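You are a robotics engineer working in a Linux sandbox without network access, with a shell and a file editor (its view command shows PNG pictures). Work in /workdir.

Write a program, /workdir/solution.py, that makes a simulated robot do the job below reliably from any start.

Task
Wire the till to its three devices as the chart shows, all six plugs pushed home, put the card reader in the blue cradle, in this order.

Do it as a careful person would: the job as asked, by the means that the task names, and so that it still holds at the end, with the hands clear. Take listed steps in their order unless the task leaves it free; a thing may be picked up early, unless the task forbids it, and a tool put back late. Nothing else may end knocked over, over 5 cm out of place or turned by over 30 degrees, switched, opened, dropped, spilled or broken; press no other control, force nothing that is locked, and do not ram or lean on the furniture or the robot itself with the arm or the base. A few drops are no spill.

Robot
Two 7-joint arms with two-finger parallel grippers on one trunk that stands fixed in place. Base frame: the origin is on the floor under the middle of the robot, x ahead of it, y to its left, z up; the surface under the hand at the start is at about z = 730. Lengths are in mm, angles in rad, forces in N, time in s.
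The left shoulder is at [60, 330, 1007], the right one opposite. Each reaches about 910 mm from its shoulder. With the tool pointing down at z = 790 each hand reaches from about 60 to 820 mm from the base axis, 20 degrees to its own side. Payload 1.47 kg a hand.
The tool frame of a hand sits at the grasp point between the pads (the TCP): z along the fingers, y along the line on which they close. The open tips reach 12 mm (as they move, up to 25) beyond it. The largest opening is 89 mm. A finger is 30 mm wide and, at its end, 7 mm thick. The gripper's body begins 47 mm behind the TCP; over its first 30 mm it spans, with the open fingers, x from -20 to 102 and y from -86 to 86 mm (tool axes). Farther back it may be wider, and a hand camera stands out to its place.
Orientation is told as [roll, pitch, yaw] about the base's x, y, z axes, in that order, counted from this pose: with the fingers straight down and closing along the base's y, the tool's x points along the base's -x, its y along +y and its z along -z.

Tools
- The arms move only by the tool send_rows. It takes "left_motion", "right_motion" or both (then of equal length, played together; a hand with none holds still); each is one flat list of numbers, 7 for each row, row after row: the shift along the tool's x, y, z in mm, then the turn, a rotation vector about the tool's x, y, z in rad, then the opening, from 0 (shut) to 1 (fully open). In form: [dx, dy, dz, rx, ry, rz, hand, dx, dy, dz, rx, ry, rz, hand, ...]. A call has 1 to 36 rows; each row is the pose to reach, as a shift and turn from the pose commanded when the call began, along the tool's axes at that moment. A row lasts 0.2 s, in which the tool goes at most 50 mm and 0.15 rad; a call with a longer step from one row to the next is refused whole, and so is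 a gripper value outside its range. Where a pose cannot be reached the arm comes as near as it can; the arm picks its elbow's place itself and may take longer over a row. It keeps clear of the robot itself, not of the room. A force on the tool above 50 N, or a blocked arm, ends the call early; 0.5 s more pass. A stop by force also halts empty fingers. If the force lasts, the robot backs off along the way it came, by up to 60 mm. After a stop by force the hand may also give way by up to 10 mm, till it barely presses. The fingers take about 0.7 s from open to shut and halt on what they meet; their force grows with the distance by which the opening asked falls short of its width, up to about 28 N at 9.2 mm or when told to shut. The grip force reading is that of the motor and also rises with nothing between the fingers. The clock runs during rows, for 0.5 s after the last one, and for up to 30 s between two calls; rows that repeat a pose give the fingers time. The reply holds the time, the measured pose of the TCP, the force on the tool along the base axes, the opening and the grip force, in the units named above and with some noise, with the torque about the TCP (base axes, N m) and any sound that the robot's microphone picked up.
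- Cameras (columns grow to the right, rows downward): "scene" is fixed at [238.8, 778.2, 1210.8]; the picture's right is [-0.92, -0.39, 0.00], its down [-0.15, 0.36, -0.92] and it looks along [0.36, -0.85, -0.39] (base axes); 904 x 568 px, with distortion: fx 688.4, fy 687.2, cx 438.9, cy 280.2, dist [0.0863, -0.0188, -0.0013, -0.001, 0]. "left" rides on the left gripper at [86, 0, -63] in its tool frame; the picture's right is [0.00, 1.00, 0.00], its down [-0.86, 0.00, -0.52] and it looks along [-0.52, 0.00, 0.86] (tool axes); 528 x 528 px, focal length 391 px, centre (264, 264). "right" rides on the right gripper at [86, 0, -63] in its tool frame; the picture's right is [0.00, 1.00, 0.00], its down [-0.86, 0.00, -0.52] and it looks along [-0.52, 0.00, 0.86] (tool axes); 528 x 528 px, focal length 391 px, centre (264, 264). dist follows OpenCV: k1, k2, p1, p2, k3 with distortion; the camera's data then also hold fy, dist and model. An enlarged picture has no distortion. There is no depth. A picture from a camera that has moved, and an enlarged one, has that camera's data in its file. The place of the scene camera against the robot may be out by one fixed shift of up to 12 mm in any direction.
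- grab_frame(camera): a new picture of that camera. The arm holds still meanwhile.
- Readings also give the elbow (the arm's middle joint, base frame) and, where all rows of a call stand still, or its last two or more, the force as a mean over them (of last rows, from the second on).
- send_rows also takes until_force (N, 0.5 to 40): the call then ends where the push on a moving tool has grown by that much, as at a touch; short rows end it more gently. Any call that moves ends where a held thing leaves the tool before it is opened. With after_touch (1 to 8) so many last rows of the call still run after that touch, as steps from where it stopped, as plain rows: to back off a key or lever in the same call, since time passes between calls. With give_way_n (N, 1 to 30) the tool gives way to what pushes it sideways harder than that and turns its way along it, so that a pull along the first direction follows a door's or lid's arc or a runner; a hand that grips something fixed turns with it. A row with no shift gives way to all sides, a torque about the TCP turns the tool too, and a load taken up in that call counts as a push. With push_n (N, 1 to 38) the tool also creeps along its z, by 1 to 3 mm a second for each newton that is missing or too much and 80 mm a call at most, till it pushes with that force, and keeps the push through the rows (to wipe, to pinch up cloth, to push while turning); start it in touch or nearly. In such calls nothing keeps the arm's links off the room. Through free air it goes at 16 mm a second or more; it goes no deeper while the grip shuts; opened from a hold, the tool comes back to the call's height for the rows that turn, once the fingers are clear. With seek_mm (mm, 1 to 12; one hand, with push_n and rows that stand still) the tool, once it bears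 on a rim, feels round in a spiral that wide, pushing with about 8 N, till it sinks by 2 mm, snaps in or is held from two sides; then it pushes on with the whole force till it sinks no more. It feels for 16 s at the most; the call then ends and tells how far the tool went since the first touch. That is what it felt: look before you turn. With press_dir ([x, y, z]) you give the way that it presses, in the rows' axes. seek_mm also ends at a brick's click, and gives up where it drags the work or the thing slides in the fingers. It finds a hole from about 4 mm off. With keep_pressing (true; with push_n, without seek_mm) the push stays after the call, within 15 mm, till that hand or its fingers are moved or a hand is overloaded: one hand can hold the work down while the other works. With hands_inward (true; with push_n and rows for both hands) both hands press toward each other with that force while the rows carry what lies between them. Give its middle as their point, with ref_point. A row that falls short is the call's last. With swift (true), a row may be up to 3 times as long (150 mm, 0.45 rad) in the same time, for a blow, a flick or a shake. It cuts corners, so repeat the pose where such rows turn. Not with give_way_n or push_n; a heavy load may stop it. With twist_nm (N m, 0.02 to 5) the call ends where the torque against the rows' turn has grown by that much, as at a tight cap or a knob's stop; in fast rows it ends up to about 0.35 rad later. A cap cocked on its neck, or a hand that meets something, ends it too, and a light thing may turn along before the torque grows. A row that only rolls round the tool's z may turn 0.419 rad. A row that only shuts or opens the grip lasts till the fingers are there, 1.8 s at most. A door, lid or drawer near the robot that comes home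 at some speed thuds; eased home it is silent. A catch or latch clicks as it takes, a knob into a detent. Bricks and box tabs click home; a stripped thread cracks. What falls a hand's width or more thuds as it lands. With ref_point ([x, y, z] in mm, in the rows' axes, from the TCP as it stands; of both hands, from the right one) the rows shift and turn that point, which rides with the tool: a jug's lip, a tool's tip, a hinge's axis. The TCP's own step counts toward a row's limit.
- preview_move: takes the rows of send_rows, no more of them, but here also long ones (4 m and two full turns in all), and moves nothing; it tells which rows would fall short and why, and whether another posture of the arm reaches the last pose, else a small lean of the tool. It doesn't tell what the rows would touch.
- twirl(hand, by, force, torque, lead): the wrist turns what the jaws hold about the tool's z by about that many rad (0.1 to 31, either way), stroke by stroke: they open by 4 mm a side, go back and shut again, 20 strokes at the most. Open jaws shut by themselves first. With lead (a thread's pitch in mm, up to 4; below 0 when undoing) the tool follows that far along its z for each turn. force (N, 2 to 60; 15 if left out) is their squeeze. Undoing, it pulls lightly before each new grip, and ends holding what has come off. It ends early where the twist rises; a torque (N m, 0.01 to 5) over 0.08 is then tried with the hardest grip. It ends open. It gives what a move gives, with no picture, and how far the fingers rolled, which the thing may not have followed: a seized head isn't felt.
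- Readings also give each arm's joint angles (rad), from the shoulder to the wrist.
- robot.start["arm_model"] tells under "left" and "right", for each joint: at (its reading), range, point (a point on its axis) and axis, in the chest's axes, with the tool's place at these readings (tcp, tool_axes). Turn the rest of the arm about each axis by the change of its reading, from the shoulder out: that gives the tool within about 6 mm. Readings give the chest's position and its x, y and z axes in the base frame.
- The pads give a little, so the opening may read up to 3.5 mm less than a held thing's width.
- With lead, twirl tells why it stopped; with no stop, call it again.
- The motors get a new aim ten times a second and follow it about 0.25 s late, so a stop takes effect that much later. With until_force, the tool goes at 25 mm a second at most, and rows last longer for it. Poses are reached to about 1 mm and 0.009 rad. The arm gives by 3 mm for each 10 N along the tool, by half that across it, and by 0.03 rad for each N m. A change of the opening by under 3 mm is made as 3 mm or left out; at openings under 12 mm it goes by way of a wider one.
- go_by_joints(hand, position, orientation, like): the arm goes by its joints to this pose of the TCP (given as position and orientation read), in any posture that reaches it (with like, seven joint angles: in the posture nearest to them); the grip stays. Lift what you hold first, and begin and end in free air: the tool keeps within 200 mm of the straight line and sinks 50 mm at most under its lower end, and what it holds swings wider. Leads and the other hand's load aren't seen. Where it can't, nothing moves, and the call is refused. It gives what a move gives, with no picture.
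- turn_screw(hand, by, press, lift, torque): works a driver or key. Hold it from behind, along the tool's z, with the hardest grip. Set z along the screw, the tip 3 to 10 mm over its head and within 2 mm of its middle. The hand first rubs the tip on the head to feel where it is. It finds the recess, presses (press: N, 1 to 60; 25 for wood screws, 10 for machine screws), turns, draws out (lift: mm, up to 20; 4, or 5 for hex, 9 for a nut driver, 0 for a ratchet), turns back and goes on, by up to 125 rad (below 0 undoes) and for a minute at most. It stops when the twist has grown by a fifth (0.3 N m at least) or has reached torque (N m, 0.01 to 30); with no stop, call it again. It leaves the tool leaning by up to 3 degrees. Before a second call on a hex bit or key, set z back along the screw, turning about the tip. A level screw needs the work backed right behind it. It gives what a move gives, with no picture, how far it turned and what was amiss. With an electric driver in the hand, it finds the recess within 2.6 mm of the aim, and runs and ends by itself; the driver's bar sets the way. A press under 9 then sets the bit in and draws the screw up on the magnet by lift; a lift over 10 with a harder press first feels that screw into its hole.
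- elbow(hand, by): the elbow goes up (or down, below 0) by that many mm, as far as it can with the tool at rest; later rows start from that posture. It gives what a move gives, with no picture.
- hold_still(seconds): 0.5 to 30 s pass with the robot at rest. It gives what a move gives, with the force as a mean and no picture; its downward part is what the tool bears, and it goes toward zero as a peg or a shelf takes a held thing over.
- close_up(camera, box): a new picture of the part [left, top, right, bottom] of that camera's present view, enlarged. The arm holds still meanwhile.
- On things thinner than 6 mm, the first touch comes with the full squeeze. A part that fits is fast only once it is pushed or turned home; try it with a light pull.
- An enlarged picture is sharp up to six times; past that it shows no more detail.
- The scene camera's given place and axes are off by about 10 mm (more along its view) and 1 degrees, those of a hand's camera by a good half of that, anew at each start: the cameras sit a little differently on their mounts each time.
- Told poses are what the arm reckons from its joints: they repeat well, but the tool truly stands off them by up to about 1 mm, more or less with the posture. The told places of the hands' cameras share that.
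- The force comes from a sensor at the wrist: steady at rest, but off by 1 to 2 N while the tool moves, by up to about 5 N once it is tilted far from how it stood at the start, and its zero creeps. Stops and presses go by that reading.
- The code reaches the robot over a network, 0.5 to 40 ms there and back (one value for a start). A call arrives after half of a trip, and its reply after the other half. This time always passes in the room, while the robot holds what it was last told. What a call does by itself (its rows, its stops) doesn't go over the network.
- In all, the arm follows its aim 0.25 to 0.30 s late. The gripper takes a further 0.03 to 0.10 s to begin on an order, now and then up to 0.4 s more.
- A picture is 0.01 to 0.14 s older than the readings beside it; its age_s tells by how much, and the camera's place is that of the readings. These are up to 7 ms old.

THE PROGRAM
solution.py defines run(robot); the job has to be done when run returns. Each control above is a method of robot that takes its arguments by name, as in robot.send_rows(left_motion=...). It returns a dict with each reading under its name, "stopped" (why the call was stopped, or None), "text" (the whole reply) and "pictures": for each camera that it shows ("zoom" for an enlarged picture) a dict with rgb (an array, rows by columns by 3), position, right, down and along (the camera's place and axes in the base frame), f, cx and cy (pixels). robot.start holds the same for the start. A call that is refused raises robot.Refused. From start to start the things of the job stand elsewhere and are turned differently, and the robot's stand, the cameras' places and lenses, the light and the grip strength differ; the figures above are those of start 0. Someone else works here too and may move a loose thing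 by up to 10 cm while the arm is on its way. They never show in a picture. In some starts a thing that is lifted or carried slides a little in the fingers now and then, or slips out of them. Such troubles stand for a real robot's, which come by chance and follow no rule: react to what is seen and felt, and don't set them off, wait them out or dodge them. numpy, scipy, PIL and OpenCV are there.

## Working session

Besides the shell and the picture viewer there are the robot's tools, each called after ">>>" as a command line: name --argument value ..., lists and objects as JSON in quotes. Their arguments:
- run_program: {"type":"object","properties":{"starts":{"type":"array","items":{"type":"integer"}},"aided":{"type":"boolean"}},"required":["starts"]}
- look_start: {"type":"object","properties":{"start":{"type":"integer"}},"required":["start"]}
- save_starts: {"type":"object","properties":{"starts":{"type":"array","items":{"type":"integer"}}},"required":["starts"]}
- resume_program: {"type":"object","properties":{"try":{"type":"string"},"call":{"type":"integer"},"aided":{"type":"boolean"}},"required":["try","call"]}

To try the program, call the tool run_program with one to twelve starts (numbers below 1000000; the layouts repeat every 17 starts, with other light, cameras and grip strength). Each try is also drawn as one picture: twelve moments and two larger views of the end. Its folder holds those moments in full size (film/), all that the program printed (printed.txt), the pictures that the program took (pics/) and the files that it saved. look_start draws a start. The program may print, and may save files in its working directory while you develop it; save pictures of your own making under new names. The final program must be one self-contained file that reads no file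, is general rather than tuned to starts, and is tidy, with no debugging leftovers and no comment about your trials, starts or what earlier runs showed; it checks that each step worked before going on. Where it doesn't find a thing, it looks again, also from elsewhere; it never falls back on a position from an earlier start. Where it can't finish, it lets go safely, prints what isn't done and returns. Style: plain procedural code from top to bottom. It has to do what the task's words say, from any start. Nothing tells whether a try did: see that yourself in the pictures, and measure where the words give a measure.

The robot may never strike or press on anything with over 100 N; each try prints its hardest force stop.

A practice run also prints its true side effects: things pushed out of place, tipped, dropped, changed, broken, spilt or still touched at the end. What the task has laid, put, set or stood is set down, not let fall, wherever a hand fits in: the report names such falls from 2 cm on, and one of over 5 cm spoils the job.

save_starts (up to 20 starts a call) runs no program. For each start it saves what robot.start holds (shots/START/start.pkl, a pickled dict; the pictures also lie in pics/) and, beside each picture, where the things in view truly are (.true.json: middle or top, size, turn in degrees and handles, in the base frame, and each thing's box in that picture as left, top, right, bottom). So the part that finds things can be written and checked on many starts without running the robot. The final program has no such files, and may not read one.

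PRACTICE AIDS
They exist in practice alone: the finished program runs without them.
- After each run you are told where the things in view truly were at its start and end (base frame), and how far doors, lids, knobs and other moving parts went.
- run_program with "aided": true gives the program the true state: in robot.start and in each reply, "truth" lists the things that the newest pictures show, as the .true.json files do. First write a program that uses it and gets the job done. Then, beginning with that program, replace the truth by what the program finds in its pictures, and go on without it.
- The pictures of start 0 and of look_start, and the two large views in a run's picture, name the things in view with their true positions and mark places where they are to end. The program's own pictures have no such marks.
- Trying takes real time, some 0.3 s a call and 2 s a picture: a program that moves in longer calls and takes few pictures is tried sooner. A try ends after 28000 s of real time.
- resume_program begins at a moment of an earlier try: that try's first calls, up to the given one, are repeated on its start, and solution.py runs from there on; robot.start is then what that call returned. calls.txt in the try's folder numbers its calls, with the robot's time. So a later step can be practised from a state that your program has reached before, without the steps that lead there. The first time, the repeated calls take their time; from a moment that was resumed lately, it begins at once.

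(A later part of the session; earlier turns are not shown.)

```bash
cd /workdir && cat src/c_camera.py src/d_sockets.py src/e_things.py
```

```text
# ---------------------------------------------------------------- cameras

def mounted(pose, fix):
    """A camera's told pose with its mounting error (mm, mrad) taken out."""
    return nudged(pose, np.r_[fix[:3], fix[3:6] / 1000])


def as_view(hand, picture):
    left, _, right = np.linalg.svd(np.array([picture["right"], picture["down"], picture["along"]]).T)
    rgb = picture["rgb"].astype(np.float32)
    return {"hand": hand, "rgb": rgb, "grey": rgb.mean(axis=2), "f": picture["f"],
            "centre": np.array([picture["cx"], picture["cy"]]) - 0.5,
            "told": (np.array(picture["position"], float), left @ right)}


def look(hand, spot=None, size=None):
    """A picture from a hand at rest; with `spot`, an enlarged one of `size` mm round that point."""
    act("hold_still", seconds=0.5)
    if spot is None:
        return as_view(hand, state["robot"].grab_frame(camera=hand)["pictures"][hand])
    lens = state["lens"][hand]
    pose = mounted(compose(tool_pose(hand), (CAMERA_PLACE, CAMERA_AXES)), state["camera_fix"][hand])
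    limit = min(lens["rgb"].shape[:2])
    half = min(lens["f"] * size / 2 / np.linalg.norm(spot - pose[0]), limit / 2)
    middle = np.clip(pixels(lens, spot, pose), half, limit - half)
    box = np.round(np.r_[middle - half, middle + half]).clip(0, limit).tolist()
    return as_view(hand, state["robot"].close_up(camera=hand, box=box)["pictures"]["zoom"])


def looking_at(target, distance, elevation, yaw):
    """The tool pose whose camera looks down at a point."""
    axes = tool_axes(yaw, np.arctan2(CAMERA_AXES[2, 2], -CAMERA_AXES[0, 2]) - elevation)
    return target - axes @ (distance * CAMERA_AXES[:, 2] + CAMERA_PLACE), axes


def camera_pose(view):
    return mounted(view["told"], state["camera_fix"][view["hand"]])


def pixels(view, points, pose=None):
    place, axes = pose or camera_pose(view)
    local = (points - place) @ axes
    return view["centre"] + view["f"] * local[..., :2] / np.maximum(local[..., 2:], 1.0)


def rays(view, spots):
    flat = (spots - view["centre"]) / view["f"]
    return unit(np.concatenate([flat, np.ones_like(flat[..., :1])], axis=-1) @ camera_pose(view)[1].T)


def along_sight(view, point, height):
    """The shift along the camera's line of sight that takes a point to this height."""
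    sight = point - camera_pose(view)[0]
    return sight * (height - point[2]) / sight[2]


def sample(image, spots):
    spots = spots.astype(np.float32)
    return cv2.remap(image, spots[..., 0], spots[..., 1], cv2.INTER_LINEAR)


def in_picture(view, spots, margin=2):
    return np.all((spots >= margin) & (spots < np.array(view["rgb"].shape[1::-1]) - 1 - margin), axis=-1)


def finger_outline(view, fix):
    """Ends and outward normals of the fingers' edges in the picture."""
    pose = mounted((CAMERA_PLACE, CAMERA_AXES), fix)
    ends = pixels(view, np.concatenate([FINGER_EDGES, FINGER_EDGES * [1, -1, 1]]), pose)
    inner = pixels(view, np.repeat([[3.0, 46.0, 0.0], [3.0, -46.0, 0.0]], len(FINGER_EDGES), axis=0), pose)
    normals = unit(ends[:, 1] - ends[:, 0])[:, ::-1] * [1, -1]
    return ends, normals * np.sign(np.sum(normals * (ends.mean(axis=1) - inner), axis=1))[:, None]


def rough_mounting(view, backdrop):
    """The camera's shift that puts the fingers' outline between dark and bright."""
    def contrast(fix):
        ends, normals = finger_outline(view, fix)
        outside, inside = (sample(backdrop, np.clip(ends + side * normals[:, None], 0, len(backdrop) - 1)) for side in (7, -7))
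        return np.log((outside + 20) / (inside + 20)).sum()

    shifts = itertools.product(np.arange(-16.0, 17, 2), np.arange(-16.0, 17, 2), np.arange(-24.0, 25, 3))
    return max((np.r_[shift, np.zeros(4)] for shift in shifts), key=contrast)


def calibrate_camera(views):
    """Mounting error of a hand camera from where the open fingers stand in its pictures, or None."""
    brightest = np.sort([view["grey"] for view in views], axis=0)[-2:].mean(axis=0)
    brightest = cv2.GaussianBlur(brightest, (0, 0), 0.7)
    fix = rough_mounting(views[0], cv2.GaussianBlur(brightest, (0, 0), 3.0))
    for reach in (16, 10, 6, 5):
        ends, normals = finger_outline(views[0], fix)
        steps = np.arange(-reach, reach, 0.25)
        found = []
        for edge, ((start, end), normal) in enumerate(zip(ends, normals)):
            lines = np.linspace(start, end, int(np.linalg.norm(end - start) / 2) + 2)[:, None] + steps[:, None] * normal
            profiles = sample(brightest, np.clip(lines, 0, len(brightest) - 1))
            slopes = ndimage.gaussian_filter1d(profiles, 2.5, axis=1, order=1)
            peaks = np.argmax(slopes / (ndimage.minimum_filter1d(profiles, 17, axis=1) + 15), axis=1)
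            for line, slope, peak in zip(lines, slopes, peaks):
                if slope[peak] > 0.5 and 10 < peak < len(steps) - 11 and in_picture(views[0], line[peak], 4):
                    weights = np.maximum(slope[peak - 10:peak + 11] - 0.3 * slope[peak], 0)
                    found.append([edge, *(weights @ line[peak - 10:peak + 11] / weights.sum())])
        if len(found) < 30:
            return None
        edges, spots = np.array(found)[:, 0].astype(int), np.array(found)[:, 1:]

        def misfit(trial):
            ends, normals = finger_outline(views[0], trial)
            across = np.sum((spots - ends[edges, 0]) * normals[edges], axis=1) - trial[6]
            return np.r_[across, trial / [4, 4, 8, 8, 8, 8, 0.2] * reach / 25]

        fix = least_squares(misfit, fix, loss="soft_l1", f_scale=reach / 25).x
    return fix[:6] if np.sum(np.abs(misfit(fix)) < 0.5) > 90 and np.abs(fix).max() < 45 else None


# ---------------------------------------------------------------- sockets

def socket_layers(colour, across, up, blur):
    """Shares of hole, rim and face at these offsets from a socket's middle."""
    lead = LEADS[colour]
    distance = box_distance(np.stack([across, up], axis=-1), np.array(lead["hole"]) / 2, lead["corner"])
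    hole, within_rim = special.ndtr(-distance / blur), special.ndtr((SOCKET_RIM - distance) / blur)
    return np.stack([hole, within_rim - hole, 1 - within_rim], axis=-1)


def socket_patch(colour, step, margin):
    half = np.round((np.array(LEADS[colour]["hole"]) / 2 + margin) / step).astype(int)
    return np.meshgrid(np.arange(-half[0], half[0] + 1) * step, np.arange(-half[1], half[1] + 1) * step)


def socket_templates(colour, step, blur, margin):
    """The socket's look on a dark, a grey and a light face."""
    layers = socket_layers(colour, *socket_patch(colour, step, margin), blur)
    return [(layers @ [0, 1, face]).astype(np.float32) for face in (0.1, 0.45, 1.1)]


def likeness(image, template, grain):
    """Normalised correlation round each pixel; contrast below `grain` counts for little."""
    size = template.shape[::-1]
    kernel = template - template.mean()
    spread = cv2.blur(image * image, size) - cv2.blur(image, size) ** 2
    product = cv2.filter2D(image, -1, kernel / np.linalg.norm(kernel))
    return product / np.sqrt(template.size * (np.maximum(spread, 0) + grain ** 2))


def face_grid(x, across, up):
    return np.stack(np.broadcast_arrays(x, across[None, :], up[:, None]), axis=-1)


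def find_till(views):
    """Sweep an upright plane through the room for the till's three sockets; gives the middle one's place."""
    step = 1.25
    across, up = np.arange(-500, 760, step), np.arange(725, 785, step)
    templates = {colour: socket_templates(colour, step, 0.8, 4.0)[-1] for colour in LEADS}
    best_score, best_place = 0.0, None
    for x in np.arange(520, 840, 3.0):
        scores = {colour: np.zeros((len(up), len(across))) for colour in LEADS}
        for view in views:
            seen = np.flatnonzero(in_picture(view, pixels(view, face_grid(x, across, up[[len(up) // 2]])))[0])
            if len(seen) > 40:
                part = slice(seen[0], seen[-1])
                strip = sample(view["grey"], pixels(view, face_grid(x, across[part], up)))
                for colour in LEADS:
                    scores[colour][:, part] += np.maximum(likeness(strip, templates[colour], 5.0), 0) ** 6
        together = np.prod([np.roll(scores[colour], -round(SOCKET_ROW[colour, "till"] / step), axis=1) for colour in LEADS], axis=0)
        row, column = np.unravel_index(together.argmax(), together.shape)
        if together[row, column] > best_score:
            best_score, best_place = together[row, column], np.array([x, across[column], up[row]])
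    print('till', best_place, round(best_score ** (1 / 3), 2))  #D
    return best_place if best_score > 0.5 else None


def socket_misfit(view, colour, middle):
    """What a socket's pattern at this place leaves unexplained in a picture."""
    across, up = socket_patch(colour, 0.2, 2.0)
    spots = pixels(view, middle + across[..., None] * Y + up[..., None] * Z)
    pixel = np.linalg.norm(middle - camera_pose(view)[0]) / view["f"]
    values = ndimage.map_coordinates(view["grey"], spots.reshape(-1, 2).T[::-1], order=1, mode="nearest", output=float)
    layers = socket_layers(colour, across, up, 0.1 + 0.7 * pixel).reshape(-1, 3)
    levels = np.linalg.lstsq(layers, values, rcond=None)[0]
    return (values - layers @ levels) / (np.linalg.norm(values - values.mean()) + 100)


def find_socket(views, colour, guess, depth_spread):
    """A socket's middle, within some mm of the guess, from the pictures that show it; or None."""
    step = 0.2
    offsets = np.arange(-16, 16, step)
    near = np.abs(offsets) < 7
    grid = face_grid(guess[0], guess[1] + offsets, guess[2] + offsets)
    shown, places = [], []
    for view in views:
        blur = 0.2 + 0.7 * np.linalg.norm(guess - camera_pose(view)[0]) / view["f"]
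        face = sample(view["grey"], pixels(view, grid))
        scores = np.max([likeness(face, template, 3.0) for template in socket_templates(colour, step, blur, 2.0)], axis=0)
        scores *= near[:, None] & near & in_picture(view, pixels(view, grid), 10)
        if scores.max() > 0.7:
            shown.append(view)
            places.append(grid[np.unravel_index(scores.argmax(), scores.shape)])
    if not shown:
        return None
    start = np.median(places, axis=0)

    def misfit(shift):
        return np.r_[np.concatenate([socket_misfit(view, colour, start + shift) for view in shown]), 0.03 * shift[0] / depth_spread]

    fit = least_squares(misfit, np.zeros(3), xtol=1e-3, ftol=1e-5, max_nfev=20)
    print('socket', colour, (start + fit.x).round(2), (start + fit.x - guess).round(2), len(shown), round(float(np.sqrt(2 * fit.cost / len(shown))), 2))  #D
    return start + fit.x


def find_devices():
    """Look along the counter with both hands, set their cameras right and find the row of sockets."""
    views = {hand: [] for hand in SIDE}
    for distance, elevation, reach in ((350, 0.68, 680), (300, 0.85, 720)):
        for hand in SIDE:
            for y, yaw in ((330, 0.15), (200, -0.3), (120, 0.2), (30, -0.35)):
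                target = np.array([reach, 80 + SIDE[hand] * y, 780])
                travel(hand, looking_at(target, distance, elevation, SIDE[hand] * yaw))
                views[hand].append(look(hand))
            state["lens"][hand], state["camera_fix"][hand] = views[hand][0], calibrate_camera(views[hand])
            print('fix', hand, np.round(state["camera_fix"][hand], 2))  #D
        if any(fix is None for fix in state["camera_fix"].values()):
            continue
        every = views["left"] + views["right"]
        middle = find_till(every)
        if middle is None:
            continue
        offsets = {colour: SOCKET_ROW[colour, "till"] * Y for colour in LEADS}
        found = {colour: find_socket(every, colour, middle + offsets[colour], 5.0) for colour in LEADS}
        if all(place is not None for place in found.values()):
            middle = np.mean([found[colour] - offsets[colour] for colour in LEADS], axis=0)
            state["origin"] = middle - SOCKET_HEIGHT * Z
            state["table"] = state["origin"][2]
            state["sockets"] = {socket: middle + offset * Y for socket, offset in SOCKET_ROW.items()}
            return True
    return False


# ---------------------------------------------------------------- plugs, cables and the reader

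def table_grid(low, high, step, height):
    """Points on a level plane; rows run along x, columns along y."""
    xs, ys = np.arange(low[0], high[0], step), np.arange(low[1], high[1], step)
    return np.stack(np.broadcast_arrays(xs[:, None], ys[None, :], state["table"] + height), axis=-1)


def balanced(view):
    """Red, green and blue of a picture as shares of the table's own colour."""
    if "balanced" not in view:
        view["balanced"] = cv2.GaussianBlur(view["rgb"], (0, 0), 0.6) / state["wood"][view["hand"]]
    return np.moveaxis(view["balanced"], 2, 0)


def tint(view, colour):
    """How much of a lead's colour each pixel holds, and which pixels have that colour."""
    red, green, blue = balanced(view)
    if colour == "yellow":
        return green - blue, (green - blue > 0.3 * green + 0.04) & (green > 0.72 * red)
    if colour == "red":
        return red - green, (red - green > 0.3 * red + 0.03) & (blue < 0.85 * red)
    return blue - 1.25 * red, blue - 2.3 * red > 0.08


def plug_distance(colour, local):
    """Signed distance from a plug's body with its sleeve and the start of its cable."""
    body = box_distance(local, np.array([PLUG_LENGTH, LEADS[colour]["width"], PLUG_HEIGHT]) / 2, PLUG_ROUNDING)
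    behind, off_axis = -local[..., 0] - PLUG_LENGTH / 2, np.hypot(local[..., 1], local[..., 2])
    sleeve = np.maximum(off_axis - 4.1 + 0.12 * behind, np.maximum(-behind, behind - SLEEVE_LENGTH))
    cable = np.maximum(off_axis - 2.0, np.maximum(-behind, behind - 2 * SLEEVE_LENGTH))
    return np.minimum(body, np.minimum(sleeve, cable))


def passing(colour, pose, origin, directions):
    """How far each ray passes from the plug's surface, and at which point in the plug's own frame."""
    origin, directions = (origin - pose[0]) @ pose[1], directions @ pose[1]
    nearest = (np.array([-5.0, 0, 0]) - origin) @ directions.T
    points = origin + (nearest[:, None] + np.arange(-24.0, 25.0))[..., None] * directions[:, None]
    distances = plug_distance(colour, points)
    return distances.min(axis=1), points[np.arange(len(points)), distances.argmin(axis=1)]


def colour_edges(view, colour, middle):
    """Outline, to a part of a pixel, of what has a lead's colour near this point."""
    strength, mask = tint(view, colour)
    per_mm = view["f"] / np.linalg.norm(middle - camera_pose(view)[0])
    near = np.hypot(*(np.indices(mask.shape) - pixels(view, middle)[::-1, None, None])) < 20 * per_mm
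    if not (mask & near).any():
        return None
    full = np.percentile(strength[mask & near], 70)
    mask = (strength > 0.4 * full) & cv2.dilate(mask.astype(np.uint8), np.ones((7, 7))).astype(bool)
    outlines = cv2.findContours(mask.astype(np.uint8), cv2.RETR_LIST, cv2.CHAIN_APPROX_NONE)[0]
    spots = np.concatenate([outline[:, 0] for outline in outlines if len(outline) > 15] + [np.zeros((0, 2), int)])
    spots = spots[(np.linalg.norm(spots - pixels(view, middle), axis=1) < 40 * per_mm) & in_picture(view, spots, 5)]
    spots = spots[::len(spots) // 400 + 1]
    if len(spots) < 20:
        return None
    smooth = cv2.GaussianBlur(mask.astype(np.float32), (0, 0), 1.5)
    inward = unit(np.stack(np.gradient(smooth)[::-1], axis=-1)[spots[:, 1], spots[:, 0]])
    steps = np.linspace(-1, 1, 17) * np.clip(0.7 * per_mm, 2.0, 4.0)
    rise = np.gradient(sample(strength.astype(np.float32), spots[:, None] + steps[:, None] * inward[:, None]), axis=1)
    weights = np.maximum(rise - 0.4 * rise.max(axis=1, keepdims=True), 0) + 1e-9
    sharp = rise.sum(axis=1) > 0.4 * full
    return (spots + (weights @ steps / weights.sum(axis=1))[:, None] * inward)[sharp] if sharp.sum() > 20 else None


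def fit_plug(view, colour, guess, spread, flanks=True):
    """A plug's pose from its outline, and the share of the outline that was seen.

    `spread` tells how far the guess may be out along and about each of the plug's axes.
    The flanks are left out where the fingers shade them.
    """
    spots = colour_edges(view, colour, guess[0])
    if spots is None:
        return guess, 0.0
    origin, directions = camera_pose(view)[0], rays(view, spots)
    pixel = np.linalg.norm(guess[0] - origin) / view["f"]
    fine = 0.1 + 0.35 * pixel
    step = np.zeros(6)
    for gate in (6.0, 3.0, 0.5 + 2 * fine):
        gap, local = passing(colour, nudged(guess, step * spread), origin, directions)
        used = (np.abs(gap) < gate) & (local[:, 0] > -PLUG_LENGTH / 2 - SLEEVE_LENGTH - 1)
        used &= flanks | (np.abs(local[:, 1]) < LEADS[colour]["width"] / 2 - PLUG_ROUNDING)
        if used.sum() < 15:
            return guess, 0.0
        weight = np.sqrt(30 / used.sum()) / fine

        def misfit(trial):
            gaps = passing(colour, nudged(guess, trial * spread), origin, directions[used])[0]
            return np.r_[weight * gaps / (1 + (3 * gaps / gate) ** 2) ** 0.25, trial]

        step = least_squares(misfit, step, xtol=1e-3, ftol=1e-3, max_nfev=20).x
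    pose = nudged(guess, step * spread)
    gap, local = passing(colour, pose, origin, directions)
    on_body = spots[(np.abs(gap) < 2.5 * fine) & (local[:, 0] > -PLUG_LENGTH / 2)] - pixels(view, pose[0])
    sectors = np.floor(np.arctan2(on_body[:, 1], on_body[:, 0]) / np.pi * 10)
    return pose, len(np.unique(sectors)) / 20


def aim_plug(view, colour, middle):
    """The way a plug lying near this point points: its sleeve and cable are behind it, nothing is ahead."""
    half = LEADS[colour]["width"] / 2
    inside = [(x, y, 1) for x in (-12, 0, 12) for y in (2.5 - half, half - 2.5)] + [(x, 0, 2) for x in (-19, -23, -27, -31)]
    outside = [(x, y, -1) for x in (-10, 0, 10) for y in (-half - 6, half + 6)] + [(25, y, -1) for y in (-5, 0, 5)]
    probes = np.array(inside + outside + [(-26, -9, -1), (-26, 9, -1)], float)
    mask = cv2.GaussianBlur(tint(view, colour)[1].astype(np.float32), (0, 0), 0.7)
    poses = [(middle + [dx, dy, 0], axes) for axes in map(turned, np.radians(np.arange(-180, 180, 10)))
             for dx in (-4, -2, 0, 2, 4) for dy in (-4, -2, 0, 2, 4)]
    points = np.array([place + (probes * [1, 1, 0]) @ axes.T for place, axes in poses])
    scores = sample(mask, pixels(view, points)) @ probes[:, 2]
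    return poses[scores.argmax()], scores.max() / probes[:, 2].clip(0).sum()


def hidden(view, points, boxes, margin):
    """Which points lie in or behind one of the boxes, as the camera sees them."""
    covered = np.zeros(view["rgb"].shape[:2], np.uint8)
    for pose, half in boxes:
        corners = pose[0] + (np.array(list(itertools.product((-1, 1), repeat=3))) * (half + margin)) @ pose[1].T
        cv2.fillConvexPoly(covered, cv2.convexHull(np.clip(pixels(view, corners), -9999, 9999).astype(np.int32)), 1)
    return sample(covered, pixels(view, points)) > 0


def find_plugs(view, colour, low, high, covers):
    """All plugs of a colour that lie on this part of the table, the plainest first."""
    grid = table_grid(low, high, 1.0, PLUG_HEIGHT / 2)
    mask = (sample(tint(view, colour)[1].astype(np.float32), pixels(view, grid)) > 0.5) & ~hidden(view, grid, covers, 1.0)
    depth = cv2.distanceTransform(cv2.morphologyEx(mask.astype(np.uint8), cv2.MORPH_CLOSE, np.ones((7, 7))), cv2.DIST_L2, 5)
    cores, count = ndimage.label(depth > 5.0)
    found = []
    for label in range(1, count + 1):
        core = cores == label
        if 15 < core.sum() < 1200:
            guess, shape = aim_plug(view, colour, grid[core].mean(axis=0))
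            if shape > 0.4:
                pose, seen = fit_plug(view, colour, guess, np.array([4, 4, 1.0, 0.03, 0.05, 0.25]))
                if seen > 0.4 and shape + seen > 1.1:
                    found.append({"colour": colour, "pose": pose, "score": shape + seen})
    return sorted(found, key=lambda plug: -plug["score"])


def reader_layers(along, across, blur):
    """Shares of screen, white keys, coloured keys and casing on the reader's top."""
    def patch(x, y, half):
        return special.ndtr(-box_distance(np.stack([along - x, across - y], axis=-1), np.array(half), 2.0) / blur)

    columns = (-15.8, 0.0, 15.8)
    screen = patch(31.8, 0.0, (18.6, 22.8))
    white = sum(patch(x, y, (5.5, 7.1)) for x in (1.5, -10.9, -23.3, -35.7) for y in columns)
    coloured = [patch(-48.1, y, (5.5, 7.1)) for y in columns]
    return np.stack([screen, white, *coloured, 1 - screen - white - sum(coloured)], axis=-1)


def fit_reader(view, guess, spread):
    """The reader's pose from the pattern on its top, and how well that pattern matches."""
    along, across = (axis.ravel() for axis in np.meshgrid(np.arange(-56, 56.1, 1.0), np.arange(-25, 25.1, 1.0)))
    local = np.c_[along, across, np.full(len(along), READER_SIZE[2] / 2)]
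    shown = in_picture(view, pixels(view, guess[0] + local @ guess[1].T), 12)
    if shown.mean() < 0.4:
        return guess, 0.0
    pixel = np.linalg.norm(guess[0] - camera_pose(view)[0]) / view["f"]
    step = np.zeros(6)
    for blur in (3.0, 1.5, 0.7):
        grey = cv2.GaussianBlur(view["grey"], (0, 0), blur / pixel)
        layers = reader_layers(along[shown], across[shown], np.hypot(blur, pixel))
        basis = np.linalg.svd(layers, full_matrices=False)[0]

        def misfit(trial):
            place, axes = nudged(guess, trial * spread)
            values = ndimage.map_coordinates(grey, pixels(view, place + local[shown] @ axes.T).T[::-1], order=1, mode="nearest")
            return np.r_[(values - basis @ (basis.T @ values)) / (np.linalg.norm(values - values.mean()) + 100), 0.02 * trial]

        step = least_squares(misfit, step, xtol=1e-3, ftol=1e-4, max_nfev=20).x
    return nudged(guess, step * spread), 1 - np.linalg.norm(misfit(step)[:-6])


def find_reader(view, low, high, floor=0.0):
    """The reader lying face up on this part of the table, or None."""
    step = 2.0
    grid = table_grid(low, high, step, floor + READER_SIZE[2])
    top = sample(cv2.GaussianBlur(view["grey"], (0, 0), 1.0), pixels(view, grid))
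    offsets = np.stack(np.meshgrid(*2 * [np.arange(-32, 33) * step], indexing="ij"), axis=-1)
    best_score, guess = 0.0, None
    for yaw in np.radians(np.arange(-180, 180, 6)):
        local = offsets @ turned(yaw)[:2, :2]
        on_top = np.all(np.abs(local) < READER_SIZE[:2] / 2 - 1, axis=-1).astype(np.float32)
        look = reader_layers(local[..., 0], local[..., 1], 1.5) @ [0.8, 0.9, 0.4, 0.7, 0.4, 0.0]
        kernel = (look - look[on_top > 0].mean()) * on_top
        total, squares = cv2.filter2D(top, -1, on_top), cv2.filter2D(top * top, -1, on_top)
        spread = np.sqrt(np.maximum(squares - total ** 2 / on_top.sum(), 0) + 100 * on_top.sum())
        scores = cv2.filter2D(top, -1, kernel / np.linalg.norm(kernel)) / spread
        if scores.max() > best_score:
            best_score = scores.max()
            guess = grid[np.unravel_index(scores.argmax(), scores.shape)] - READER_SIZE[2] / 2 * Z, turned(yaw)
    if best_score < 0.6:
        return None
    pose, match = fit_reader(view, guess, np.array([4, 4, 3, 0.04, 0.03, 0.1]))
    print('reader', pose[0].round(1), round(heading(pose[1][:, 0]), 2), round(best_score, 2), round(match, 2))  #D
    return pose if match > 0.3 else None
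```

```bash
cd /workdir && cat src/f_scene.py src/g_a_grips.py src/y_debug.py
```

```text
# ---------------------------------------------------------------- what lies where

def fixed_boxes(extents):
    extents = np.array(extents, float)
    return [((state["origin"] + (low + high) / 2, np.eye(3)), (high - low) / 2) for low, high in zip(extents[:, ::2], extents[:, 1::2])]


def plug_box(colour, pose):
    half = np.array([PLUG_LENGTH + SLEEVE_LENGTH + LEADS[colour]["tip"], LEADS[colour]["width"], PLUG_HEIGHT]) / 2
    return shifted(pose, pose[1][:, 0] * (LEADS[colour]["tip"] - SLEEVE_LENGTH) / 2), half


def seated_pose(socket):
    return state["sockets"][socket] - PLUG_LENGTH / 2 * X, np.eye(3)


def loose_boxes(scene, but=None):
    things = scene["plugs"] + ([scene["reader"]] if scene["reader"] else [])
    return [thing["box"] for thing in things if thing is not but]


def obstacles(scene, but=None):
    seated = [plug_box(socket[0], seated_pose(socket)) for socket in state["seated"] if socket != (but or {}).get("socket")]
    return fixed_boxes(DEVICE_BOXES + BORDER_BOXES) + seated + loose_boxes(scene, but)


def distance_to(points, boxes):
    return min([box_distance((points - pose[0]) @ pose[1], half).min() for pose, half in boxes] + [1000.0])


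def patch(pose, along, across, step=2.0):
    """Points of a rectangle in a thing's own level plane."""
    xs, ys = (np.linspace(*ends, int(abs(ends[1] - ends[0]) / step) + 2) for ends in (along, across))
    return pose[0] + np.stack(np.meshgrid(xs, ys, 0.0), axis=-1).reshape(-1, 3) @ pose[1].T


def map_cells(points):
    return np.round((points[..., :2] - state["origin"][:2] - FREE_STRETCH[0]) / MAP_STEP).astype(int)


def on_map(layer, points):
    cells = map_cells(points)
    inside = np.all((cells >= 0) & (cells < layer.shape), axis=-1)
    cells = np.clip(cells, 0, np.array(layer.shape) - 1)
    return layer[cells[..., 0], cells[..., 1]] * inside


def rear(pose):
    return pose[0] - (PLUG_LENGTH / 2 + SLEEVE_LENGTH) * pose[1][:, 0]


def free_sockets(colour):
    return [socket for socket in SOCKETS if socket[0] == colour and socket not in state["seated"]]


def top_view(y, back=170.0, yaw=0.0):
    """A picture from above the counter, at this place along the row."""
    place = state["origin"] + [-back, y, 320.0]
    place[0] = min(place[0], 540.0)
    hand = state["busy"] if abs(place[1]) < 40 else "left" if place[1] > 0 else "right"
    travel(hand, (place, tool_axes(yaw)))
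    view = look(hand)
    if hand not in state["wood"]:
        bare = table_grid(place[:2] - [60, 150], place[:2] + [120, 150], 4.0, 0.0)
        state["wood"][hand] = np.median(sample(view["rgb"], pixels(view, bare)).reshape(-1, 3), axis=0)
    return view


def plug_in_socket(view, socket):
    """The pose of the plug that sticks in a socket, or None."""
    home = seated_pose(socket)
    pose, seen = fit_plug(view, socket[0], shifted(home, -X), np.array([3.0, 1.0, 0.7, 0.03, 0.03, 0.03]))
    offset = pose[0] - home[0]
    print('  seated?', socket, offset.round(2), cv2.Rodrigues(pose[1])[0].ravel().round(3), seen) if seen else 0  #D
    return pose if seen > 0.45 and np.all(np.abs(offset) < [9, 4, 4]) and angle_between(pose[1], home[1]) < 0.25 else None


def note_socket(hand, socket):
    """Look closely at a socket, and note whether it holds a plug and whether that is home."""
    home = seated_pose(socket)[0]
    pose = plug_in_socket(look(hand, home, 80.0), socket)
    state["ajar"].pop(socket, None)
    if pose is None:
        state["seated"].discard(socket)
        state["snapped"].discard(socket)
    else:
        state["seated"].add(socket)
        if pose[0][0] < home[0] - 4 or socket not in state["snapped"]:
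            state["ajar"][socket] = pose
    return socket in state["seated"] and socket not in state["ajar"]


def inspect(sockets):
    for socket in sorted(sockets, key=lambda socket: SIDE[state["busy"]] * -SOCKET_ROW[socket]):
        home = seated_pose(socket)[0]
        hand = "left" if home[1] > 0 else "right"
        travel(hand, looking_at(home, 270, 0.9, 0.0))
        note_socket(hand, socket)


def trace_cable(ease, start, end):
    """The way between two points that keeps best to the easy cells of the map, in steps of 1 mm."""
    toll, columns = 1 / ease.ravel(), ease.shape[1]
    steps = {1: 1.0, columns - 1: np.sqrt(2), columns: 1.0, columns + 1: np.sqrt(2)}
    graph = sparse.diags([(toll[:-step] + toll[step:]) * length for step, length in steps.items()], list(steps))
    first, last = (np.ravel_multi_index(map_cells(point), ease.shape, mode="clip") for point in (start, end))
    before = sparse.csgraph.dijkstra(graph, directed=False, indices=last, return_predecessors=True)[1]
    way = [first]
    while way[-1] != last:
        way.append(before[way[-1]])
    points = ndimage.gaussian_filter1d(np.c_[np.unravel_index(way, ease.shape)] * MAP_STEP, 1.5, axis=0, mode="nearest")
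    run = np.r_[0, np.cumsum(np.linalg.norm(np.diff(points, axis=0), axis=1))]
    points = np.stack([np.interp(np.arange(0, run[-1] + 1, 1.0), run, axis) for axis in points.T], axis=1)
    return state["origin"] + np.c_[points + FREE_STRETCH[0], np.full(len(points), 2.0)]


def read_things(views, covers):
    """The reader and the loose plugs; of a lead's two plugs, the left one is meant for the left socket."""
    low, high = state["origin"][:2] + FREE_STRETCH
    scene = {"plugs": [], "reader": None}
    for view in sorted(views, key=lambda view: view["told"][0][1]):
        y = view["told"][0][1]
        pose = find_reader(view, (low[0], max(y - 320, low[1] - 40)), (high[0], y + 320))
        if pose is not None:
            scene["reader"] = {"pose": pose, "box": (pose, READER_SIZE / 2)}
            break
    covers = covers + loose_boxes(scene)
    for colour in LEADS:
        found = [dict(plug, view=view) for view in views for plug in find_plugs(view, colour, low, high, covers)]
        kept = []
        for plug in sorted(found, key=lambda plug: abs(plug["pose"][0][1] - plug["view"]["told"][0][1]) / 1000 - plug["score"]):
            if len(kept) < len(free_sockets(colour)) and all(np.linalg.norm(plug["pose"][0] - other["pose"][0]) > 14 for other in kept):
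                kept.append(dict(plug, box=plug_box(colour, plug["pose"])))
        kept.sort(key=lambda plug: -plug["pose"][0][1])
        scene["plugs"] += [dict(plug, socket=socket) for plug, socket in zip(kept, free_sockets(colour))]
    return scene


def read_scene(views):
    """The loose things, a map of the cables, each cable's course and which lies under which."""
    covers = obstacles({"plugs": [], "reader": None})
    scene = read_things(views, covers)
    grid = table_grid(*(state["origin"][:2] + FREE_STRETCH), MAP_STEP, 2.0)
    nearest = np.argmin([np.abs(grid[..., 1] - view["told"][0][1]) + 1e4 * ~in_picture(view, pixels(view, grid)) for view in views], axis=0)

    def mapped(layer):
        return sum(layer(view) * (nearest == number) for number, view in enumerate(views))

    covered = mapped(lambda view: hidden(view, grid, covers + ([scene["reader"]["box"]] if scene["reader"] else []), 2.0)) > 0
    shown = {colour: mapped(lambda view: sample(tint(view, colour)[1].astype(np.float32), pixels(view, grid))) * ~covered for colour in LEADS}
    scene["cables"] = (sum(shown.values()) > 0.3) & (mapped(lambda view: hidden(view, grid, loose_boxes(scene), 2.0)) == 0)
    scene["ends"] = {socket: seated_pose(socket) for socket in state["seated"]} | {plug["socket"]: plug["pose"] for plug in scene["plugs"]}
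    scene["courses"], scene["covering"] = {}, {}
    for left, right in zip(SOCKETS[::2], SOCKETS[1::2]):
        if left in scene["ends"] and right in scene["ends"]:
            colour = left[0]
            ease = 0.03 + ndimage.gaussian_filter(shown[colour], 0.7) + 0.1 * (covered | (sum(shown.values()) > 0.3))
            ease[0] += 0.2
            course = scene["courses"][colour] = trace_cable(ease, rear(scene["ends"][left]), rear(scene["ends"][right]))
            for other in LEADS:
                scene["covering"][colour, other] = np.sum(on_map(shown[other] - shown[colour], course).clip(0))
    return scene


def survey():
    """Look the counter over from above, and from more places while something is missing."""
    places = [-330.0, -125.0, 260.0]
    views = [top_view(y) for y in (places if state["busy"] == "right" else places[::-1])]
    inspect([socket for socket in SOCKETS if (socket in state["seated"]) == (plug_in_socket(
        min(views, key=lambda view: abs(view["told"][0][1] - state["sockets"][socket][1])), socket) is None)])
    scene = read_scene(views)
    for extra in ([(-440.0, 150.0), (-280.0, 130.0), (-145.0, 130.0)], [(30.0, 200.0), (175.0, 130.0), (420.0, 170.0)]):
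        if len(scene["ends"]) < len(SOCKETS) or scene["reader"] is None:
            views += [top_view(*place) for place in extra]
            scene = read_scene(views)
    show_scene(scene, views)  #D
    return scene
# ---------------------------------------------------------------- grips

def finger_reach(opening):
    """How far the fingertips stand beyond the TCP."""
    return np.interp(opening, [0, 18, 31, 58, 89], [24.1, 24.9, 24.6, 21.3, 12.0])


def gripper_points(opening):
    """Points on the fingers, the gripper's body and its camera, in the tool frame."""
    tip, inner = finger_reach(opening), opening / 2
    sections = [(-15, 15, inner + 7, tip), (-15, 15, inner + 7, tip - 9), (-15, 15, inner + 14, tip - 11),
                (-15, 15, inner + 15, tip - 23), (-17, 17, inner + 20, tip - 35), (-20, 20, inner + 27, tip - 47),
                (-20, 20, 53 + 0.37 * opening, -37 - 0.29 * opening), (-28, 28, 53 + 0.37 * opening, -80), (-37, 37, 50, -137),
                (-57, -34, 17, -73), (-57, -34, 17, -115), (40, 102, 45, -62), (40, 115, 45, -95)]
    points = [(x, y, z) for low, high, half, z in sections for x in np.linspace(low, high, 5) for y in (-half, half)]
    points += [(x, y, z) for low, high, half, z in sections[6:] for x in (low, high) for y in (-half / 2, 0, half / 2)]
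    return np.array(points + [(x, y, tip) for x in (-15, 0, 15) for y in (-inner, inner)])


def clearance(poses, opening, boxes):
    points = gripper_points(opening)
    return distance_to(np.concatenate([place + points @ axes.T for place, axes in poses]), boxes)


def backed(tool, distance):
    return shifted(tool, -distance * tool[1][:, 2])


def level(pose):
    return pose[0], turned(heading(pose[1][:, 0]))


def grip_pose(pose, width, along, height, lean, flip):
    """The tool pose with the shut fingertips `height` over the table, on a thing at this pose."""
    axes = tool_axes(heading(pose[1][:, 0]) + flip * np.pi, lean)
    tips = pose[0] + along * level(pose)[1][:, 0]
    tips[2] = state["table"] + height + 15 * np.sin(lean)
    return tips - finger_reach(width) * axes[:, 2], axes


def on_cable(scene, tool, width, opening):
    """Whether a cable lies where the fingers come down and shut."""
    tips = level((tool[0] + finger_reach(opening) * tool[1][:, 2], tool[1]))
    sides = [patch(tips, (-17, 17), (side * (width / 2 + 4), side * (opening / 2 + 9))) for side in (-1, 1)]
    return on_map(scene["cables"], np.concatenate(sides)).sum() > 2


def grips(scene, thing, pose, width, openings, styles):
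    """Ways for either hand to take hold at a pose without touching anything else, the easiest first.

    A style is (shift along the thing, the tips' height, lean of the tool, whether it faces backward, its cost).
    """
    found, boxes = [], obstacles(scene, thing)
    for along, height, lean, flip, cost in styles:
        tool = grip_pose(pose, width, along, height, lean, flip)
        way_in = [backed(tool, distance) for distance in (0, 12, 25, 45, HOVER)]
        rooms = [(clearance(way_in, opening, boxes), opening) for opening in openings
                 if height > CABLE_HEIGHT or not on_cable(scene, tool, width, opening)]
        room, opening = max(rooms, key=lambda pair: min(pair[0], 4.0) + 0.01 * pair[1], default=(0.0, None))
        if room < 1.0:
            continue
        for hand, wrist in itertools.product(SIDE, (-2.5, 2.5)):
            joints, strain = path_strain(hand, [overhead(way_in[-1]), way_in[-1], tool], wrist)
            if strain < MOST_STRAIN:
                found.append({"hand": hand, "wrist": joints[6], "tool": tool, "hold": compose(inverse(tool), level(pose)),
                              "width": width, "opening": opening, "style": (along, height, lean, flip), "strain": strain,
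                              "cost": cost + 0.3 * max(6.0 - room, 0) + setbacks(pose[0], hand) + 0.05 * (hand != state["busy"])})
    return sorted(found, key=lambda grip: grip["cost"] + grip["strain"])


def setbacks(place, hand):
    """What earlier failures near this place add to the cost of trying there again."""
    return sum(1.0 + (hand == then) for spot, then in state["setbacks"] if np.linalg.norm(spot - place) < 15)


def holding(grip, pose):
    """The tool pose that puts the held thing at this pose."""
    return compose(pose, inverse(grip["hold"]))


def carry_cost(grip, poses, boxes):
    """The cost of a grip that also has to bring its thing through these poses."""
    tools = [holding(grip, pose) for pose in poses]
    room = clearance(tools + [backed(tools[-1], 40)], grip["width"] + 14, boxes)
    if room < 1.0:
        return np.inf
    return grip["cost"] + 0.3 * max(5.0 - room, 0) + max(grip["strain"], path_strain(grip["hand"], tools, grip["wrist"])[1])


def cheapest(grips, poses, boxes):
    """The plan with the best of these grips for bringing a thing through the poses, or None."""
    plans = [{"grip": grip, "cost": carry_cost(grip, poses, boxes)} for grip in grips]
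    return min((plan for plan in plans if np.isfinite(plan["cost"])), key=lambda plan: plan["cost"], default=None)


import time, pickle  #D
def trace(control, arguments):  #D
    r = state["reply"]; hand = arguments.get('hand') or ('left' if 'left_motion' in arguments else 'right' if 'right_motion' in arguments else state.get('last_hand', 'left')); state['last_hand'] = hand; state['calls'] = state.get('calls', 0) + 1  #D
    extra = [l for l in r['text'].split('\n') if 'heard' in l or 'went since' in l or 'short' in l]  #D
    opts = {k: v for k, v in arguments.items() if k in ('until_force', 'push_n', 'seek_mm')}  #D
    if control != 'hold_still': print(f"   {r['time_s']:.0f} {hand[0]} {control[:4]} {r[hand + '_position']} {r[hand + '_orientation']} F{r[hand + '_ft_force']} w{r[hand + '_gripper_width']} j3,7 {r[hand + '_joint angles'][2]},{r[hand + '_joint angles'][6]} {opts or ''} {(r['stopped'] or '')[:110]} {extra or ''}")  #D
import builtins  #D
def print(*a):  #D
    line = ' '.join(str(b) for b in a)  #D
    if 'logfile' in state: state['logfile'].write(line + '\n'); state['logfile'].flush()  #D
    if 'logfile' not in state or line.startswith(('Not done', 'The ')): builtins.print(line)  #D
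def start_debug():  #D
    state['logfile'] = open('log.txt', 'w'); state['n'] = 0; state['truth'] = []; state['t0'] = time.time(); robot = state['robot']  #D
    for name in ('grab_frame', 'close_up'):  #D
        def wrapped(f=getattr(robot, name), **k):  #D
            r = f(**k); state['calls'] = state.get('calls', 0) + 1; state['truth'] = r.get('truth', []); return r  #D
        setattr(robot, name, wrapped)  #D
def keep(name, image, data):  #D
    state['n'] = state.get('n', 0) + 1; name = f"d{state['n']:02d}_{name}"; print('  saved', name, 'real', round(time.time() - state.get('t0', 0)))  #D
    cv2.imwrite(name + '.jpg', np.clip(image, 0, 255).astype('u1')[:, :, ::-1])  #D
    slim = lambda v: {k: (x.astype('u1') if k == 'rgb' else x) for k, x in v.items() if k not in ('balanced', 'grey')}  #D
    data = dict(data, views=[slim(v) for v in data['views']], state={k: v for k, v in state.items() if k not in ('robot', 'logfile', 'lens', 'reply', 'load')}, reply={k: v for k, v in state['reply'].items() if k != 'pictures'})  #D
    pickle.dump(data, open(name + '.pkl', 'wb'))  #D
def check_truth(name, pose, score):  #D
    T = [t for t in state.get('truth', []) if t['name'] == name]  #D
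    cen = pose[0] + (pose[1][:, 0] * (LEADS[name.split()[0]]['tip'] - 10) / 2 if 'plug' in name else 0)  #D
    if T: t = min(T, key=lambda t: np.linalg.norm(cen - t['centre'])); print('  truth', name, (cen - t['centre']).round(1), round((np.degrees(heading(pose[1][:, 0])) - t['yaw'] + 90) % 360 - 180, 1), t['centre'], t['tilt'], round(score, 2))  #D
def show_scene(scene, views):  #D
    low, high = state['origin'][:2] + FREE_STRETCH + [[-30, 0], [0, 0]]; grid = table_grid(low, high, 1.0, 4.0)  #D
    nearest = np.argmin([np.abs(grid[..., 1] - v['told'][0][1]) + 1e4 * ~in_picture(v, pixels(v, grid)) for v in views], axis=0)  #D
    im = np.ascontiguousarray(sum(sample(v['rgb'], pixels(v, grid)) * (nearest == i)[..., None] for i, v in enumerate(views)).astype('u1'))  #D
    for t in scene['plugs'] + ([scene['reader']] if scene['reader'] else []):  #D
        (p, R), h = t['box']; q = p + np.array([[1, 1, 0], [1.3, 0, 0], [1, -1, 0], [-1, -1, 0], [-1, 1, 0]]) * (h + 3) @ R.T  #D
        cv2.polylines(im, [(q[:, :2] - low)[:, ::-1].round().astype('i4')], True, (0, 255, 0))  #D
    for c in scene['courses'].values(): im[tuple(np.clip((c[::5, :2] - low).round().astype(int), 0, np.array(im.shape[:2]) - 1).T)] = 255  #D
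    state['im'] = im[::-1, ::-1] if 'logfile' not in state else None  #D
    print('  covering', {a[0] + '<' + b[0]: round(float(v), 1) for (a, b), v in scene['covering'].items() if v > 0.05})  #D
    print('SCENE', len(views), [(p['colour'][0], *(p['pose'][0] - state['origin']).round().astype(int).tolist(), round(np.degrees(heading(p['pose'][1][:, 0]))), round(float(p['score']), 2)) for p in scene['plugs']])  #D
    if 'logfile' in state: keep('scene', im[::-1, ::-1], dict(views=views))  #D
def show_in_hand(view, grip, colour, place):  #D
    im = view['rgb'].astype('u1').copy(); pose = held_pose(grip); v, u = np.mgrid[0:528:2, 0:528:2]  #D
    near = np.hypot(u - pixels(view, pose[0])[0], v - pixels(view, pose[0])[1]) < 190; sp = np.c_[u[near], v[near]][::3]  #D
    gap = passing(colour, pose, camera_pose(view)[0], rays(view, sp))[0]; im[tuple(sp[np.abs(gap) < .12].T[::-1])] = (0, 255, 0)  #D
    if place is not None:  #D
        h = np.array(LEADS[colour]['hole']) / 2; cv2.polylines(im, [pixels(view, place + np.array([[0, a * h[0], b * h[1]] for a, b in ((1, 1), (1, -1), (-1, -1), (-1, 1))])).round().astype('i4')], True, (0, 255, 255))  #D
    print('  cam in tool', compose(inverse(tool_pose(grip['hand'])), view['told'])[0].round(2), (cv2.Rodrigues(CAMERA_AXES.T @ tool_pose(grip['hand'])[1].T @ view['told'][1])[0].ravel() * 1000).round(1))  #D
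    check_truth(colour + ' plug', pose, 0); keep('hand', im[::-1, ::-1], dict(views=[view], grip=grip, colour=colour))  #D
```

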